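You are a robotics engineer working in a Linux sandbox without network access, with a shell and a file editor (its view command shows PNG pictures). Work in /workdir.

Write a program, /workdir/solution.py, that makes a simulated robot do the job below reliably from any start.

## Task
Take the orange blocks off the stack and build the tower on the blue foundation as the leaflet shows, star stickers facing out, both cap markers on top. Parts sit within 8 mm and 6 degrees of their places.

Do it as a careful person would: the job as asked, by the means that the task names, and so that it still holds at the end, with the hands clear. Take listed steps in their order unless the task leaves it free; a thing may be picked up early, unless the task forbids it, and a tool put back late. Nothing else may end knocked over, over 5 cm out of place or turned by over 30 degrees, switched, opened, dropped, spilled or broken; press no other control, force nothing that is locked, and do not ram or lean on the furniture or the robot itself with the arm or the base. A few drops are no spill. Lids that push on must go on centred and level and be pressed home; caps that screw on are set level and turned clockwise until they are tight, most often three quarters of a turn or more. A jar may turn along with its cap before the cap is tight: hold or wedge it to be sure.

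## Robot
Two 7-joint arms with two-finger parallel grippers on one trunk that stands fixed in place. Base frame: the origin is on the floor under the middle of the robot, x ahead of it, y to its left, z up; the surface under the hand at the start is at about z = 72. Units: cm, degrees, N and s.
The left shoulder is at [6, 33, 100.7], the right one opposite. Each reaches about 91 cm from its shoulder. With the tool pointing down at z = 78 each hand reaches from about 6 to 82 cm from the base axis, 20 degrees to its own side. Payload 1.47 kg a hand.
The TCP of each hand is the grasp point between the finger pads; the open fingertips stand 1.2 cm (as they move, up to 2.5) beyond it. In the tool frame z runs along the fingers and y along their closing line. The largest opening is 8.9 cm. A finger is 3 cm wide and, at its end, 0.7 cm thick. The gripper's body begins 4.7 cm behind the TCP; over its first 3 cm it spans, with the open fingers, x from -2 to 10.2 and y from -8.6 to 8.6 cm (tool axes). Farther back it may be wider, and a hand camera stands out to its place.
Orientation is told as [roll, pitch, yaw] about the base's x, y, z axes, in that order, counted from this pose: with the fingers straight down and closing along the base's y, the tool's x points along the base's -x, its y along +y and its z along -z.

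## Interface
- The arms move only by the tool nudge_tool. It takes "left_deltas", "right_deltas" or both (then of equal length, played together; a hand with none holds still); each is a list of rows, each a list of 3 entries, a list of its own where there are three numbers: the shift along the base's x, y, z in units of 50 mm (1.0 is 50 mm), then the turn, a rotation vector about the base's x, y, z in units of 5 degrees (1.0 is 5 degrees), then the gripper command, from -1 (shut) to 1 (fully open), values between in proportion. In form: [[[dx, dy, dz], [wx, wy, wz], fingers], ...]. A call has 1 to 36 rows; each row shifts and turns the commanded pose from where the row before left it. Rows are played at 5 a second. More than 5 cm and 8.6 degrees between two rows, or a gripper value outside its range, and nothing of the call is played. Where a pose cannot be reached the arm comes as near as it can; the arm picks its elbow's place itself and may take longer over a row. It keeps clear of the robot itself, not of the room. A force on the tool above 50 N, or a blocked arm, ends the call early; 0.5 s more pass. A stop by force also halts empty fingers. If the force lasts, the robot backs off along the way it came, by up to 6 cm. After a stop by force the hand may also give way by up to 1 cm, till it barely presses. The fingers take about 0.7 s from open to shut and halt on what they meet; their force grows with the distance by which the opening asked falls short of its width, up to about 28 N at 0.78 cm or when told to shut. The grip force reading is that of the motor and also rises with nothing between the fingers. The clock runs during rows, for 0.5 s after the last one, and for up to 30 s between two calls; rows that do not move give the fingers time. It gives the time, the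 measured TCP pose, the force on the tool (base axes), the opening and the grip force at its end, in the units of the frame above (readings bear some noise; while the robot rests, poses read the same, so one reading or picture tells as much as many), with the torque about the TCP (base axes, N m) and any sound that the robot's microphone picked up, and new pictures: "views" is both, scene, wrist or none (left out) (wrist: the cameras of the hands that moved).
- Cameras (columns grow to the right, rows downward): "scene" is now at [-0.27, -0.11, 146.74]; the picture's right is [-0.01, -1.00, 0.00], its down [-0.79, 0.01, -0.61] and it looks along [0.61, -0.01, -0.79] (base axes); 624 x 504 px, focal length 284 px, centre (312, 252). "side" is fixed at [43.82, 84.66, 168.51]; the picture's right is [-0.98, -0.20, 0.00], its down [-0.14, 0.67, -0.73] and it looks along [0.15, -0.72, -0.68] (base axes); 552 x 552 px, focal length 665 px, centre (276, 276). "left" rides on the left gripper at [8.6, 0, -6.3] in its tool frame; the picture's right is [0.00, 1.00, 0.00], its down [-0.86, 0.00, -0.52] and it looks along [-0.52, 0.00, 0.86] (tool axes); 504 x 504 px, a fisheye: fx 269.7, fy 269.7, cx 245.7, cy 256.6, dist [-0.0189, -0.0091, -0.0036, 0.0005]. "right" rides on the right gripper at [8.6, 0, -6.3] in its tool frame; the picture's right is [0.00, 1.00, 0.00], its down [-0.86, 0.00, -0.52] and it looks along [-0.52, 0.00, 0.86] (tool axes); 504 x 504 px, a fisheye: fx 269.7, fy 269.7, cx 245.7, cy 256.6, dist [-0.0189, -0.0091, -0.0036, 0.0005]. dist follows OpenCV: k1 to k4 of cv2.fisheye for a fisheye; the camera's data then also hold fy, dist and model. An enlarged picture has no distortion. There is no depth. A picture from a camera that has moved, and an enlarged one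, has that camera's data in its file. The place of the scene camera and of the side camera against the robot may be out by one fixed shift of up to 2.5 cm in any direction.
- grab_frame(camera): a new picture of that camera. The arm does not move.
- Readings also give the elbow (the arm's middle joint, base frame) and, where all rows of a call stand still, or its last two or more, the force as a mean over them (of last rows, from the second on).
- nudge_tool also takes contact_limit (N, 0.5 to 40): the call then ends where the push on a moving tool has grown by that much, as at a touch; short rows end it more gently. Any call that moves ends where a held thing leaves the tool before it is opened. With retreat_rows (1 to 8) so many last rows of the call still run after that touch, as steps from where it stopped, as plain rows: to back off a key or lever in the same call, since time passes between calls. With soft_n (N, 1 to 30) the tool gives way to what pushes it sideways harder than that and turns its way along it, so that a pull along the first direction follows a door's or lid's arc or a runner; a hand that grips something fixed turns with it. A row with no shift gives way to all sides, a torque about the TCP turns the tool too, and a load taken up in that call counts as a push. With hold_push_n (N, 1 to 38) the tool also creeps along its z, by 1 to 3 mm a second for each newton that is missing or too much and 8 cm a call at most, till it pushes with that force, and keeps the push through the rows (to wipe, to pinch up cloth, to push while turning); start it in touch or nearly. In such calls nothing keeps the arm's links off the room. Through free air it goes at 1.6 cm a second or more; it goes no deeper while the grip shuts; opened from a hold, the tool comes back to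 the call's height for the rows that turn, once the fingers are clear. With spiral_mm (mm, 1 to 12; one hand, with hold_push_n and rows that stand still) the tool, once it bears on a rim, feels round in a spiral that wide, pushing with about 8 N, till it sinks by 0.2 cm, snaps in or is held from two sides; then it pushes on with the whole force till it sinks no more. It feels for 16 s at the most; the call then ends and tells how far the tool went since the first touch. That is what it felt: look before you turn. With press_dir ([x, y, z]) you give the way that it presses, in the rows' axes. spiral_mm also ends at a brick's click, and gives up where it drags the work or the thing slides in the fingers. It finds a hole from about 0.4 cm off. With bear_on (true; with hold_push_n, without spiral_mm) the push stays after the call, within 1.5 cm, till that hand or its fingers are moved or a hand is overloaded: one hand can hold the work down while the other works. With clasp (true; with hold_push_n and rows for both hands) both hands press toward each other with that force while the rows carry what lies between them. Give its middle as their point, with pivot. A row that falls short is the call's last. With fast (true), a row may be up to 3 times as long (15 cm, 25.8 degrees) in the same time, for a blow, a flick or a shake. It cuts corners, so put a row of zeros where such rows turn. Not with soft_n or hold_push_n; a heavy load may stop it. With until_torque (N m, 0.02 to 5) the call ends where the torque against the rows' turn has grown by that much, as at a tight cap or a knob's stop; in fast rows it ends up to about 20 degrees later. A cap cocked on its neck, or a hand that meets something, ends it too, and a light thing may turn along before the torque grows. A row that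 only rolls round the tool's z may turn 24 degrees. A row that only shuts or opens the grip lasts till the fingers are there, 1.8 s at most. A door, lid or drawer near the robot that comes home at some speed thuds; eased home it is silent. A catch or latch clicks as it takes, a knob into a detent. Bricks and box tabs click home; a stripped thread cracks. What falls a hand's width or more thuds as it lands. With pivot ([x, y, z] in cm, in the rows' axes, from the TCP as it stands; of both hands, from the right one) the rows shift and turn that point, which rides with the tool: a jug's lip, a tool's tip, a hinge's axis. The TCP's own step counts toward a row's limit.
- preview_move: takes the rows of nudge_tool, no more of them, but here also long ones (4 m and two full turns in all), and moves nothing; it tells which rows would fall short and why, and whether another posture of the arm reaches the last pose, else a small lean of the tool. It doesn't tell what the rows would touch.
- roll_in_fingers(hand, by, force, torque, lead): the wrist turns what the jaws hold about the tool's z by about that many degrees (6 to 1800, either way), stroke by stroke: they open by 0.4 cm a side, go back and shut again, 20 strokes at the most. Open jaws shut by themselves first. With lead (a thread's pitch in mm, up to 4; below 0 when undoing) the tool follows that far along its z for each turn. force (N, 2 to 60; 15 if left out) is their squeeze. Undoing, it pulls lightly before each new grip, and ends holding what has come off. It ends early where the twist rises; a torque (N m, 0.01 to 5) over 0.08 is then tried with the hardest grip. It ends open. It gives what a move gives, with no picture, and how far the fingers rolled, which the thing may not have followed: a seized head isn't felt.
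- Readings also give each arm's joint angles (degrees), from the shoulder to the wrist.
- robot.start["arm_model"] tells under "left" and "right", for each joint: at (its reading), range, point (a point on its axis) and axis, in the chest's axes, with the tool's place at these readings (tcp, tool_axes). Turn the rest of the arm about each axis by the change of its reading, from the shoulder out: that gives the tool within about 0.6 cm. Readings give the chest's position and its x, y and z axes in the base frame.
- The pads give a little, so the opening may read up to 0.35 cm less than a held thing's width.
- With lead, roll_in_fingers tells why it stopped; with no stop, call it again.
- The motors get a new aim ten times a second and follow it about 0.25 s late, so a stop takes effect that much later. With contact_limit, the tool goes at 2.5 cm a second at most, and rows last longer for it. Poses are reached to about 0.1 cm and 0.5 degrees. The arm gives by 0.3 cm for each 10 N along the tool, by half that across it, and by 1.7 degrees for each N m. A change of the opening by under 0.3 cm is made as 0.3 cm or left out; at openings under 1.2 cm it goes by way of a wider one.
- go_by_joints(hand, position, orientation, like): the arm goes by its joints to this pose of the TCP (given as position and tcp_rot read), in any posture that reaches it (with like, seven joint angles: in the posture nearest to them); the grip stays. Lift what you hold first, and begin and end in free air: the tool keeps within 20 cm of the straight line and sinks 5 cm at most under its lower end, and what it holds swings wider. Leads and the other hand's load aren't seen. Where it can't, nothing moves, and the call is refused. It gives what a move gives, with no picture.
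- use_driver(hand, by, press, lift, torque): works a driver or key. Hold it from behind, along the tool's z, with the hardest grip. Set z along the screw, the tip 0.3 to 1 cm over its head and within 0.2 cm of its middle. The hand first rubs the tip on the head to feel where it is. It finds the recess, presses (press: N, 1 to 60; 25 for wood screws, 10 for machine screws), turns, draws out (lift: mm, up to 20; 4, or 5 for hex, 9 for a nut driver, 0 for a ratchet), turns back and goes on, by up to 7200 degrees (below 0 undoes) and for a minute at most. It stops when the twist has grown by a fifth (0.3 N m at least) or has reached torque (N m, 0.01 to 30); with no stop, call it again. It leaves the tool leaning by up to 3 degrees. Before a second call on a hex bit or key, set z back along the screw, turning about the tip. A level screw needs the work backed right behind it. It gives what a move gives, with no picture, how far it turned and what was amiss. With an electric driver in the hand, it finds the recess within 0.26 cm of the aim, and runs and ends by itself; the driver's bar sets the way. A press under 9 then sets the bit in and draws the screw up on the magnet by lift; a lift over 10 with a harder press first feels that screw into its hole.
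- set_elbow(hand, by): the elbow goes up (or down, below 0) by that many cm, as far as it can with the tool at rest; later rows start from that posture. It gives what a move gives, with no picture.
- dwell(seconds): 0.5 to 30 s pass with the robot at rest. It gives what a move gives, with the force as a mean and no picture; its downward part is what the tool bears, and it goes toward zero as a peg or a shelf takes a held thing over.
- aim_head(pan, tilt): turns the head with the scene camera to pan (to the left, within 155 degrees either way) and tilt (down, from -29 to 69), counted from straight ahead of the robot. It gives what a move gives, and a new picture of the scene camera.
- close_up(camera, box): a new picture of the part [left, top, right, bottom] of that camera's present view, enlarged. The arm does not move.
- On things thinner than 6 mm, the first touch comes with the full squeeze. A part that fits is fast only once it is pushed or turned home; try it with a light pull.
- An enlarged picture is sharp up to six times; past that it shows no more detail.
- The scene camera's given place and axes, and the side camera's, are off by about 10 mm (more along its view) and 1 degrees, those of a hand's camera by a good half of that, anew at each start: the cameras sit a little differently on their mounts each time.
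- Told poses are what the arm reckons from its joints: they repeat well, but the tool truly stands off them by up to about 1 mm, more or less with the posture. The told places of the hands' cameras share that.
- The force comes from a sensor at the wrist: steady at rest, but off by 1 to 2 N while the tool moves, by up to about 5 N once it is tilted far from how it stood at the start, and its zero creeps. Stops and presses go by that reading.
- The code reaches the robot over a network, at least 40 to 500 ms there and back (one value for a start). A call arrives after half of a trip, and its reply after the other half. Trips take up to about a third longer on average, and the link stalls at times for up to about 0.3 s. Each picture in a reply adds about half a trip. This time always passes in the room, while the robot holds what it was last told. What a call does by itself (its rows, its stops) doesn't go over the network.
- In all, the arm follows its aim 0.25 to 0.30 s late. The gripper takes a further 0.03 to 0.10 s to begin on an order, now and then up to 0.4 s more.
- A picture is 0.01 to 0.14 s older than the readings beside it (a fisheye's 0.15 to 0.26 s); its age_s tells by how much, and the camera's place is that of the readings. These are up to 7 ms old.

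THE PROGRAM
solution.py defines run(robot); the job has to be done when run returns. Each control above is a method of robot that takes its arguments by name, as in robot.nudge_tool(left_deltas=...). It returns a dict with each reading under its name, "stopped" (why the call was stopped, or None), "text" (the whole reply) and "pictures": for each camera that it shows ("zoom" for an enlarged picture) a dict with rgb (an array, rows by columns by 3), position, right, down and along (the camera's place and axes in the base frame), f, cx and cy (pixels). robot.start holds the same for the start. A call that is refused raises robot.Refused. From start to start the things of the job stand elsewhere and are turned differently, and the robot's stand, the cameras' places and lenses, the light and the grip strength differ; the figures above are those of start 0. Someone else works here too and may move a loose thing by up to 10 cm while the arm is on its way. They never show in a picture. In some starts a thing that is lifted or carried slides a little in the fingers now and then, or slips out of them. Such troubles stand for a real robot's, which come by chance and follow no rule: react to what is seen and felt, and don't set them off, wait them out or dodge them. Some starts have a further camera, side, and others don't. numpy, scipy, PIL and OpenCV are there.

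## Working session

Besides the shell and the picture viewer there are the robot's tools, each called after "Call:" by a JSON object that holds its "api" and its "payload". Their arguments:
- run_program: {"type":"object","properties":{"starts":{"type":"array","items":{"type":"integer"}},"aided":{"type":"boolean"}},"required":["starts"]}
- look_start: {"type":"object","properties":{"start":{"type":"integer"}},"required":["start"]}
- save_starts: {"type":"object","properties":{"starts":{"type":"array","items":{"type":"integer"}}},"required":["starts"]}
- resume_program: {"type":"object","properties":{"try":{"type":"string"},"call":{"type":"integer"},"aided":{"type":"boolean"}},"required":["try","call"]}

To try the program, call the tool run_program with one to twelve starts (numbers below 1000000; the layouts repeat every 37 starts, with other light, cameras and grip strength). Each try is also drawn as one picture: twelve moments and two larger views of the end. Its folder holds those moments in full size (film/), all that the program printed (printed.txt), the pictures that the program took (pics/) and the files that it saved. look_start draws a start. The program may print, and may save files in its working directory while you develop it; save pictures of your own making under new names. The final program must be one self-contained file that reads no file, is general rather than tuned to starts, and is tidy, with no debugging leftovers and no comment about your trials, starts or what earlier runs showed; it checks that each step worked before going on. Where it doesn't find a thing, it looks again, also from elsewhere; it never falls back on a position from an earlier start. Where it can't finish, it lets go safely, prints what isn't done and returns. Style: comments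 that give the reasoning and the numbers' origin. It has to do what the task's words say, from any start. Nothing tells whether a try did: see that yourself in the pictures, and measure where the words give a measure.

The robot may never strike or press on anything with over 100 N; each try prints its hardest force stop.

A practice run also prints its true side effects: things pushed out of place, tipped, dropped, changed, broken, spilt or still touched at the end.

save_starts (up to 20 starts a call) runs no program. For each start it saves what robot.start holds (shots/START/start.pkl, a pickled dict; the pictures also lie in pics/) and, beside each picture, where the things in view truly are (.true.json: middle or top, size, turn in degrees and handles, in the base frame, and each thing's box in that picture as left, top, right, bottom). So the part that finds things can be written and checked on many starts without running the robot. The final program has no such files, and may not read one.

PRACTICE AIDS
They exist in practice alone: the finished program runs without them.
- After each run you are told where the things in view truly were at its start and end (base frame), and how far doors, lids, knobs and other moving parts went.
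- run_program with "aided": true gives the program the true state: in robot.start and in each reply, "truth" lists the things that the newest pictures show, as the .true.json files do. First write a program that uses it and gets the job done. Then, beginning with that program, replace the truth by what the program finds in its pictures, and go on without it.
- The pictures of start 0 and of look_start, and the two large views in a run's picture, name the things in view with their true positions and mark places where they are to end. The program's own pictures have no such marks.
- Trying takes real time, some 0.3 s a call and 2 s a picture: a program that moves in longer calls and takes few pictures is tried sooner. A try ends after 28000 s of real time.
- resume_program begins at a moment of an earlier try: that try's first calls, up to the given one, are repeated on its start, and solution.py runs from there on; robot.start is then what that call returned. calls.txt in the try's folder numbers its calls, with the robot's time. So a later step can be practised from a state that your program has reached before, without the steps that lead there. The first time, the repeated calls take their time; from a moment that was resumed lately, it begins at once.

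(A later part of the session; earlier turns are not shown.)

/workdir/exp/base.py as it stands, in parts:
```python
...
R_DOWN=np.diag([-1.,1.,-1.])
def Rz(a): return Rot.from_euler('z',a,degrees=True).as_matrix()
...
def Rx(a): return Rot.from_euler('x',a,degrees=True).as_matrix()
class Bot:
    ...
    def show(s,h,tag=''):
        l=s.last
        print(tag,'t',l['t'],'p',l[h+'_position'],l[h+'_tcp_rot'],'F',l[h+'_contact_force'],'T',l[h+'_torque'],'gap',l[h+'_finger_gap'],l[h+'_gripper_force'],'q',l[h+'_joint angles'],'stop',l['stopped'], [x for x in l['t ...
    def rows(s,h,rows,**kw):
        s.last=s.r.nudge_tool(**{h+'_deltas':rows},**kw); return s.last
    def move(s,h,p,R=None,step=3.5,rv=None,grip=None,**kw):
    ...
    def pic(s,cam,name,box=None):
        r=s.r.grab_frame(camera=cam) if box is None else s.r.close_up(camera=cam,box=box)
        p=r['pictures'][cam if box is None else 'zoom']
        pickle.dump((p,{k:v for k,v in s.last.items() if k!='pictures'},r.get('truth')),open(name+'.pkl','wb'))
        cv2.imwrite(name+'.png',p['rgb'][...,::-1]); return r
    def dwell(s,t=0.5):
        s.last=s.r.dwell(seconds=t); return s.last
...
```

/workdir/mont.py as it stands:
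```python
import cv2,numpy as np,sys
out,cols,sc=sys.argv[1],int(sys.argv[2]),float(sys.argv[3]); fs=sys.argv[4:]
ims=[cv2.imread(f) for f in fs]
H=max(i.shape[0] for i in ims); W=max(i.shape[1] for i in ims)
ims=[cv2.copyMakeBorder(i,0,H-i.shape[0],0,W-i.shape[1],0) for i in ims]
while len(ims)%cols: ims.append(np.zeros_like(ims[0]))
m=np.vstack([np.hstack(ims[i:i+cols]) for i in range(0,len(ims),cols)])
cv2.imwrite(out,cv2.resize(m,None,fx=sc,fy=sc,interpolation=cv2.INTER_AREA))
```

Call:
{"api": "run_program", "payload": {"starts": [29], "aided": true}}

```text
start 29: the program ran to its end; ended at 214 s after 114 calls; force stops 0; side effects: none; picture: runs/008_start29/film.png
truly, at the start (base frame, cm): foundation plate middle [52.5, -4.6, 74.8], turned -175.0 degrees; practice block middle [49.3, 29.7, 91.5], turned -79.0 degrees; practice block middle [69.5, 33.8, 91.5], turned -79.0 degrees; practice block middle [47.2, 39.8, 91.5], turned -79.0 degrees; practice block middle [67.5, 43.9, 91.5], turned -79.0 degrees; practice block middle [49.3, 29.7, 81.3], turned -79.0 degrees; practice block middle [69.5, 33.8, 81.3], turned -79.0 degrees; practice block middle [47.2, 39.8, 81.3], turned -79.0 degrees; practice block middle [67.5, 43.9, 81.3], turned -79.0 degrees; starred practice block middle [51.3, 19.6, 81.3], turned -79.0 degrees; starred practice block middle [71.5, 23.6, 81.3], turned -79.0 degrees; cap marker middle [43.1, -36.7, 76.7], turned 173.0 degrees; cap marker middle [57.2, -31.5, 76.7], turned 172.0 degrees
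truly, at the end (base frame, cm): foundation plate middle [52.5, -4.6, 74.8], turned -175.0 degrees; practice block middle [47.6, -5.2, 81.3], turned -175.0 degrees; practice block middle [69.5, 33.8, 91.5], turned -79.0 degrees; practice block middle [47.2, 39.8, 91.5], turned -79.0 degrees; practice block middle [67.5, 43.9, 91.5], turned -79.0 degrees; practice block middle [49.3, 29.7, 81.3], turned -79.0 degrees; practice block middle [69.5, 33.8, 81.3], turned -79.0 degrees; practice block middle [47.2, 39.8, 81.3], turned -79.0 degrees; practice block middle [67.5, 43.9, 81.3], turned -79.0 degrees; starred practice block middle [51.3, 19.6, 81.3], turned -79.0 degrees; starred practice block middle [71.5, 23.6, 81.3], turned -79.0 degrees; cap marker middle [47.9, -10.1, 89.9], turned -175.0 degrees; cap marker middle [57.2, -31.5, 76.7], turned 172.0 degrees
] [ 0.11 -0.19  0.5 ] [0.0, -2.2, -1.8] ([47.3, -4.7, 81.4], -175.0, 0) ([52.5, -4.6, 74.8], -175.0, 0)
[0.  0.7] [-0.03 -0.15  0.63] [0.5, -2.4, -1.3] ([47.2, -4.6, 81.6], -175.0, 2) ([52.5, -4.6, 74.8], -175.0, 0)
[-0.  1.] [0.05 0.06 2.98] [0.3, 0.0, -1.9] ([47.3, -3.9, 83.9], -175.0, 0) ([52.5, -4.6, 74.8], -175.0, 0)
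[ 0.  -0.5] [0.01 0.2  0.61] [0.3, 2.3, -2.1] ([47.3, -5.3, 81.5], -175.0, 0) ([52.5, -4.6, 74.8], -175.0, 0)
[-0.  -0.7] [0.03 0.06 2.99] [0.1, 0.2, -2.0] ([47.4, -5.6, 83.9], -175.0, 0) ([52.5, -4.6, 74.8], -175.0, 0)
[0.3 0. ] [ 0.01 -0.11  0.53] [0.0, -0.1, -0.4] ([47.6, -5.1, 81.4], -175.0, 1) ([52.5, -4.6, 74.8], -175.0, 0)
[ 0.5 -0. ] [-0.08 -0.06  0.5 ] [-0.7, 0.2, -1.7] ([47.7, -5.0, 81.4], -175.0, 0) ([52.5, -4.6, 74.8], -175.0, 0)
[ 0.7 -0. ] [-0.13 -0.07  0.55] [-1.8, 0.1, -0.9] ([47.8, -5.0, 81.5], -175.0, 1) ([52.5, -4.6, 74.8], -175.0, 0)
[ 1. -0.] [-0.01 -0.08  3.02] [0.2, 0.0, -2.0] ([48.2, -5.0, 83.9], -175.0, 0) ([52.5, -4.6, 74.8], -175.0, 0)
[-0.5  0. ] [-0.02 -0.06  3.06] [0.0, 0.2, -1.1] ([46.8, -5.1, 83.9], -175.0, 0) ([52.5, -4.6, 74.8], -175.0, 0)
[-0.7  0. ] [0.01 0.04 3.05] [0.2, -0.2, -1.0] ([46.6, -5.0, 83.9], -175.0, 1) ([52.5, -4.6, 74.8], -175.0, 0)
[0. 0.] [0.02 0.08 0.51] [0.2, 0.0, -1.5] ([47.3, -4.9, 81.4], -175.0, 0) ([52.5, -4.6, 74.8], -175.0, 0)
cap p [42.6, -40.49, 81.02] [0.0, 0.3, 172.7] F [0.3, -0.2, 0.4] T [0.04, 0.07, 0.01] gap 0.8 stop  []
cap p [42.63, -40.55, 101.05] [-0.2, 0.1, 173.2] F [0.3, -0.3, -0.6] T [0.01, 0.05, 0.0] gap 0.8 stop  []
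([43.1, -36.7, 96.7], 173.0, 0)
([42.0, -13.8, 107.9], -180.0, 50)
[0. 0.] [-0.01  0.01  0.56] [0.3, -0.2, 0.7] ([47.8, -10.2, 89.9], -175.0, 1)
[-0.   0.3] [ 0.05 -0.03  0.5 ] [0.8, -0.2, 0.6] ([47.9, -10.0, 89.9], -175.0, 0)
[-0.   0.5] [ 0.06 -0.02  0.5 ] [0.6, -0.4, 0.6] ([47.9, -9.7, 89.9], -175.0, 0)
[0.  0.8] [-0.05 -0.12  0.56] [1.2, -2.0, -0.5] ([47.7, -9.6, 89.9], -175.0, 0)
[ 0.  -0.3] [-0.06 -0.02  0.52] [1.1, 0.3, 0.1] ([47.8, -10.5, 89.9], -175.0, 0)
[ 0.  -0.5] [0.02 0.09 0.53] [1.0, 1.2, 0.2] ([47.9, -10.6, 89.9], -175.0, 0)
[-0.  -0.8] [-0.04  0.08  0.73] [0.8, 1.5, -0.1] ([47.9, -10.9, 90.1], -175.0, 1)
[0.3 0. ] [ 0.03 -0.01  0.52] [0.6, -0.3, 0.8] ([48.1, -10.2, 89.9], -175.0, 0)
[ 0.5 -0. ] [-0.02  0.1   0.52] [0.5, -0.3, 0.7] ([48.3, -10.1, 89.9], -175.0, 0)
[ 0.8 -0. ] [-0.07 -0.01  0.54] [-1.1, -0.4, 0.3] ([48.5, -10.1, 89.9], -175.0, 1)
[0. 0.] [0.03 0.07 0.5 ] [0.7, 0.0, 0.4] ([47.9, -10.1, 89.9], -175.0, 0)
309.4697108268738
```

```bash
cd /workdir/runs; cd $(ls -d 0* | tail -1); head -18 printed.txt | cut -c1-200; python3 /workdir/mont.py /workdir/v/m.png 3 0.9 u1.png u2.png c2.png c3.png c5.png c6.png
```

```text
[0. 0.] [-0.   -0.06  0.48] [-0.2, -0.1, -1.3] ([47.3, -5.0, 81.4], -175.0, 0) ([52.5, -4.6, 74.8], -175.0, 0)
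[-0.   0.3] [ 0.05 -0.08  0.47] [-0.1, -1.3, -1.4] ([47.3, -4.8, 81.4], -175.0, 0) ([52.5, -4.6, 74.8], -175.0, 0)
[-0.   0.5] [ 0.11 -0.19  0.5 ] [0.0, -2.2, -1.8] ([47.3, -4.7, 81.4], -175.0, 0) ([52.5, -4.6, 74.8], -175.0, 0)
[0.  0.7] [-0.03 -0.15  0.63] [0.5, -2.4, -1.3] ([47.2, -4.6, 81.6], -175.0, 2) ([52.5, -4.6, 74.8], -175.0, 0)
[-0.  1.] [0.05 0.06 2.98] [0.3, 0.0, -1.9] ([47.3, -3.9, 83.9], -175.0, 0) ([52.5, -4.6, 74.8], -175.0, 0)
[ 0.  -0.5] [0.01 0.2  0.61] [0.3, 2.3, -2.1] ([47.3, -5.3, 81.5], -175.0, 0) ([52.5, -4.6, 74.8], -175.0, 0)
[-0.  -0.7] [0.03 0.06 2.99] [0.1, 0.2, -2.0] ([47.4, -5.6, 83.9], -175.0, 0) ([52.5, -4.6, 74.8], -175.0, 0)
[0.3 0. ] [ 0.01 -0.11  0.53] [0.0, -0.1, -0.4] ([47.6, -5.1, 81.4], -175.0, 1) ([52.5, -4.6, 74.8], -175.0, 0)
[ 0.5 -0. ] [-0.08 -0.06  0.5 ] [-0.7, 0.2, -1.7] ([47.7, -5.0, 81.4], -175.0, 0) ([52.5, -4.6, 74.8], -175.0, 0)
[ 0.7 -0. ] [-0.13 -0.07  0.55] [-1.8, 0.1, -0.9] ([47.8, -5.0, 81.5], -175.0, 1) ([52.5, -4.6, 74.8], -175.0, 0)
[ 1. -0.] [-0.01 -0.08  3.02] [0.2, 0.0, -2.0] ([48.2, -5.0, 83.9], -175.0, 0) ([52.5, -4.6, 74.8], -175.0, 0)
[-0.5  0. ] [-0.02 -0.06  3.06] [0.0, 0.2, -1.1] ([46.8, -5.1, 83.9], -175.0, 0) ([52.5, -4.6, 74.8], -175.0, 0)
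[-0.7  0. ] [0.01 0.04 3.05] [0.2, -0.2, -1.0] ([46.6, -5.0, 83.9], -175.0, 1) ([52.5, -4.6, 74.8], -175.0, 0)
[0. 0.] [0.02 0.08 0.51] [0.2, 0.0, -1.5] ([47.3, -4.9, 81.4], -175.0, 0) ([52.5, -4.6, 74.8], -175.0, 0)
cap p [42.6, -40.49, 81.02] [0.0, 0.3, 172.7] F [0.3, -0.2, 0.4] T [0.04, 0.07, 0.01] gap 0.8 stop  []
cap p [42.63, -40.55, 101.05] [-0.2, 0.1, 173.2] F [0.3, -0.3, -0.6] T [0.01, 0.05, 0.0] gap 0.8 stop  []
([43.1, -36.7, 96.7], 173.0, 0)
([42.0, -13.8, 107.9], -180.0, 50)
```

View /workdir/v/m.png

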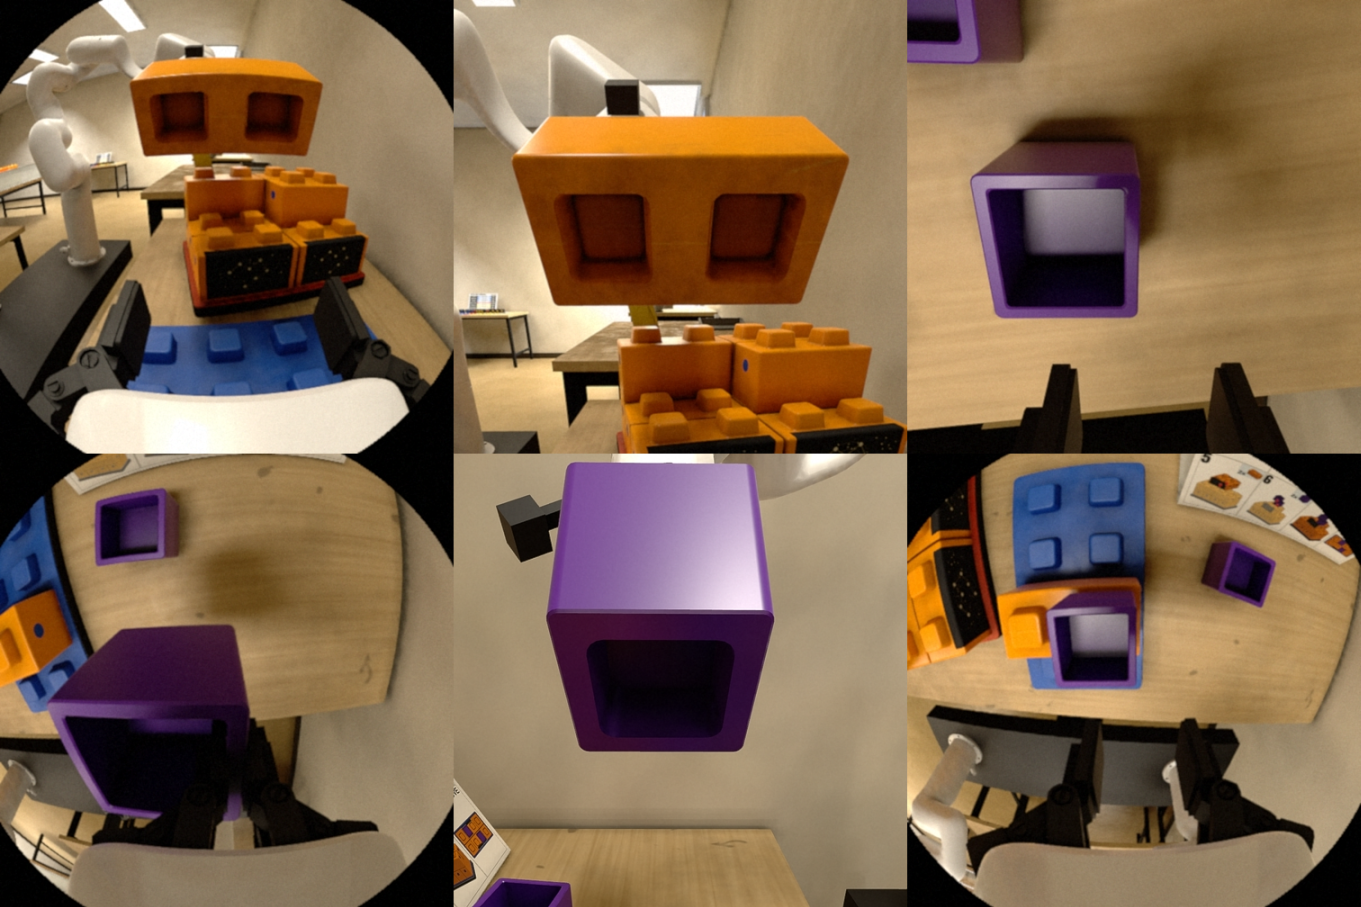

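```bash
cd /workdir
cat > exp/e5.py <<'E'
def run(robot):
    b=Bot(robot); h='right'
    b.move(h,[50,-33,105],rv=[0,0,-180]); b.dwell(1); b.show(h)
    for dx in (21,21.5,22,22.5,23,24):
        r=robot.preview_move(right_deltas=[[[0,0,0],[0,0,0],1],[[dx/5-1,0,0],[0,0,0],1]])
        print(dx+45,{k:v for k,v in r.items() if k!='pictures'})
    for x in (66,68,69,70,71,72,73,74):
        b.move(h,[x,-33,100],Rz(-180)@R_DOWN,step=1); b.dwell(0.5); l=b.last; print(x,l[h+'_position'],l[h+'_tcp_rot'],l[h+'_joint angles'],l[h+'_elbow'])
    b.move(h,[50,-33,105],Rz(-180)@R_DOWN);
    print(b.last['text'])
    for i in range(8):
        s=(-1)**i
        b.rows(h,[[[0.2*s,0.3*s,0.1*s],[0,0,s*0.5],1]]*4); p=b.last[h+'_position'],b.last[h+'_tcp_rot']; b.dwell(0.5); print(p,b.last[h+'_position'],b.last[h+'_tcp_rot'])
    b.move(h,[45,-15,112],Rz(-180)@R_DOWN,grip=0.5)
    b.move('left',[45,40,115],rv=[0,0,-90]);b.move('left',[45,35,118],rv=[0,0,-170])
    b.move('left',[45,22,112],Rx(-110)@Rz(-270)@R_DOWN)
    r=b.pic('left','g0'); print({k:v for k,v in r.items() if k!='pictures'})
    b.pic('left','g1',[130,130,370,370])
    b.move(h,[45,-15,112],Rz(-90)@R_DOWN)
    b.pic('left','g2',[130,130,370,370])
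E
cat exp/base.py exp/e5.py > solution.py
```

```text
(no output)
```

Call:
{"api": "run_program", "payload": {"starts": [29]}}

```text
start 29: the program ran to its end; ended at 81 s after 49 calls; force stops 0; side effects: none; picture: runs/009_start29/film.png
truly, at the start (base frame, cm): foundation plate middle [52.5, -4.6, 74.8], turned -175.0 degrees; practice block middle [49.3, 29.7, 91.5], turned -79.0 degrees; practice block middle [69.5, 33.8, 91.5], turned -79.0 degrees; practice block middle [47.2, 39.8, 91.5], turned -79.0 degrees; practice block middle [67.5, 43.9, 91.5], turned -79.0 degrees; practice block middle [49.3, 29.7, 81.3], turned -79.0 degrees; practice block middle [69.5, 33.8, 81.3], turned -79.0 degrees; practice block middle [47.2, 39.8, 81.3], turned -79.0 degrees; practice block middle [67.5, 43.9, 81.3], turned -79.0 degrees; starred practice block middle [51.3, 19.6, 81.3], turned -79.0 degrees; starred practice block middle [71.5, 23.6, 81.3], turned -79.0 degrees; cap marker middle [43.1, -36.7, 76.7], turned 173.0 degrees; cap marker middle [57.2, -31.5, 76.7], turned 172.0 degrees
truly, at the end (base frame, cm): foundation plate middle [52.5, -4.6, 74.8], turned -175.0 degrees; practice block middle [49.3, 29.7, 91.5], turned -79.0 degrees; practice block middle [69.5, 33.8, 91.5], turned -79.0 degrees; practice block middle [47.2, 39.8, 91.5], turned -79.0 degrees; practice block middle [67.5, 43.9, 91.5], turned -79.0 degrees; practice block middle [49.3, 29.7, 81.3], turned -79.0 degrees; practice block middle [69.5, 33.8, 81.3], turned -79.0 degrees; practice block middle [47.2, 39.8, 81.3], turned -79.0 degrees; practice block middle [67.5, 43.9, 81.3], turned -79.0 degrees; starred practice block middle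 [51.3, 19.6, 81.3], turned -79.0 degrees; starred practice block middle [71.5, 23.6, 81.3], turned -79.0 degrees; cap marker middle [43.1, -36.7, 76.7], turned 173.0 degrees; cap marker middle [57.2, -31.5, 76.7], turned 172.0 degrees; stack plate middle [59.4, 31.7, 74.8], turned -79.0 degrees
t': 'every row is in reach', 'every row is in reach': ''}
66 [65.98, -32.89, 99.95] [-0.2, -0.3, -179.9] [13.5, 26.6, -18.3, 77.3, 8.5, 77.7, -4.9] [23.5, -30.49, 124.7]
68 [68.04, -33.06, 100.03] [0.2, 0.1, -179.9] [12.1, 31.3, -17.9, 70.2, 9.1, 79.8, -5.1] [25.39, -30.5, 123.1]
69 [68.97, -33.01, 99.92] [-0.1, -0.2, 179.6] [11.1, 34.1, -17.6, 65.8, 10.0, 81.7, -4.7] [26.49, -30.61, 122.21]
70 [70.03, -32.97, 100.06] [-0.1, 0.5, -179.9] [10.4, 36.2, -17.3, 62.3, 10.4, 82.3, -5.1] [27.29, -30.69, 121.4]
71 [70.96, -33.03, 99.98] [-0.1, -0.2, -179.9] [9.0, 40.2, -16.8, 55.6, 10.9, 85.7, -5.0] [28.69, -30.9, 119.8]
72 [72.01, -32.97, 100.01] [-0.1, -0.2, -179.9] [7.7, 44.2, -16.3, 48.8, 11.4, 88.4, -4.6] [30.01, -31.18, 118.2]
73 [72.97, -33.03, 100.03] [0.2, 0.2, -179.9] [6.5, 48.1, -16.0, 42.0, 11.6, 90.8, -4.2] [31.21, -31.61, 116.5]
74 [73.94, -32.96, 99.92] [0.2, 0.2, 179.7] [3.1, 56.2, -11.6, 27.0, 9.5, 97.0, -1.9] [33.2, -32.6, 112.7]
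t: 36.1
left_position: [30.68, 64.54, 110.7]
left_tcp_rot: [0.0, 0.0, 0.0]
left_contact_force: [0.2, 0.0, -0.1]
left_torque: [0.0, 0.02, 0.0]
left_finger_gap: 8.88
left_gripper_force: 0.0
left_joint angles: [-53.1, -14.6, 1.0, 109.1, 0.3, 85.5, 127.8]
left_elbow: [4.7, 31.1, 130.39]
right_position: [50.09, -33.02, 104.96]
right_tcp_rot: [-0.2, -0.1, -179.8]
right_contact_force: [-0.2, -0.6, -0.2]
right_torque: [0.09, -0.02, 0.0]
right_finger_gap: 8.88
right_gripper_force: 0.0
right_joint angles: [7.9, -7.5, -7.5, 111.4, -0.8, 76.1, 0.5]
right_elbow: [7.41, -33.49, 130.4]
right joints allow a turn about the tool's z of: [170.0, -180.0]
chest position: [-0.0, 0.01, 100.7]
chest axes: [[1.0, -0.0001, -0.0001], [0.0001, 1.0, 0.0], [0.0001, 0.0, 1.0]]
([54.11, -27.05, 107.11], [-0.1, -0.3, -170.0]) [54.11, -27.05, 107.11] [-0.2, -0.2, -170.1]
([50.09, -33.04, 105.08], [-0.3, -0.3, -179.9]) [50.1, -33.05, 105.07] [-0.3, -0.2, -180.0]
([54.14, -27.08, 107.04], [-0.2, -0.4, -169.9]) [54.12, -27.09, 107.06] [-0.2, -0.3, -170.0]
([50.09, -33.05, 105.08], [-0.3, -0.3, -179.9]) [50.11, -33.04, 105.09] [-0.2, -0.3, -179.9]
([54.16, -27.07, 107.16], [-0.1, -0.3, -170.0]) [54.15, -27.06, 107.12] [-0.2, -0.2, -170.0]
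([50.06, -33.01, 105.03], [-0.2, -0.2, -180.0]) [50.06, -33.02, 105.08] [-0.2, -0.2, -179.9]
([54.11, -27.05, 107.08], [-0.1, -0.1, -169.9]) [54.1, -27.04, 107.1] [-0.1, -0.1, -170.0]
([50.03, -33.03, 105.07], [-0.2, -0.1, -179.8]) [50.06, -33.01, 105.07] [-0.2, -0.2, -179.8]
{'stopped': None, 'text': 'taken', 'taken': ''}
```

```bash
cd /workdir/runs; cd $(ls -d 0* | tail -1); head -15 printed.txt | cut -c1-420; python3 /workdir/mont.py /workdir/v/m.png 3 1 g0.png g1.png g2.png
```

```text
 t 7.9 p [50.06, -32.96, 105.03] [0.2, 0.1, -179.9] F [0.2, -0.1, 0.2] T [0.01, 0.03, 0.0] gap 8.88 0.1 q [16.9, -8.0, -15.6, 111.6, -2.4, 76.0, 1.9] stop None []
66 {'stopped': None, 'text': 'every row is in reach', 'every row is in reach': ''}
66.5 {'stopped': None, 'text': 'every row is in reach', 'every row is in reach': ''}
67 {'stopped': None, 'text': 'every row is in reach', 'every row is in reach': ''}
67.5 {'stopped': None, 'text': 'every row is in reach', 'every row is in reach': ''}
68 {'stopped': None, 'text': 'every row is in reach', 'every row is in reach': ''}
69 {'stopped': None, 'text': 'every row is in reach', 'every row is in reach': ''}
66 [65.98, -32.89, 99.95] [-0.2, -0.3, -179.9] [13.5, 26.6, -18.3, 77.3, 8.5, 77.7, -4.9] [23.5, -30.49, 124.7]
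68 [68.04, -33.06, 100.03] [0.2, 0.1, -179.9] [12.1, 31.3, -17.9, 70.2, 9.1, 79.8, -5.1] [25.39, -30.5, 123.1]
69 [68.97, -33.01, 99.92] [-0.1, -0.2, 179.6] [11.1, 34.1, -17.6, 65.8, 10.0, 81.7, -4.7] [26.49, -30.61, 122.21]
70 [70.03, -32.97, 100.06] [-0.1, 0.5, -179.9] [10.4, 36.2, -17.3, 62.3, 10.4, 82.3, -5.1] [27.29, -30.69, 121.4]
71 [70.96, -33.03, 99.98] [-0.1, -0.2, -179.9] [9.0, 40.2, -16.8, 55.6, 10.9, 85.7, -5.0] [28.69, -30.9, 119.8]
72 [72.01, -32.97, 100.01] [-0.1, -0.2, -179.9] [7.7, 44.2, -16.3, 48.8, 11.4, 88.4, -4.6] [30.01, -31.18, 118.2]
73 [72.97, -33.03, 100.03] [0.2, 0.2, -179.9] [6.5, 48.1, -16.0, 42.0, 11.6, 90.8, -4.2] [31.21, -31.61, 116.5]
74 [73.94, -32.96, 99.92] [0.2, 0.2, 179.7] [3.1, 56.2, -11.6, 27.0, 9.5, 97.0, -1.9] [33.2, -32.6, 112.7]
```

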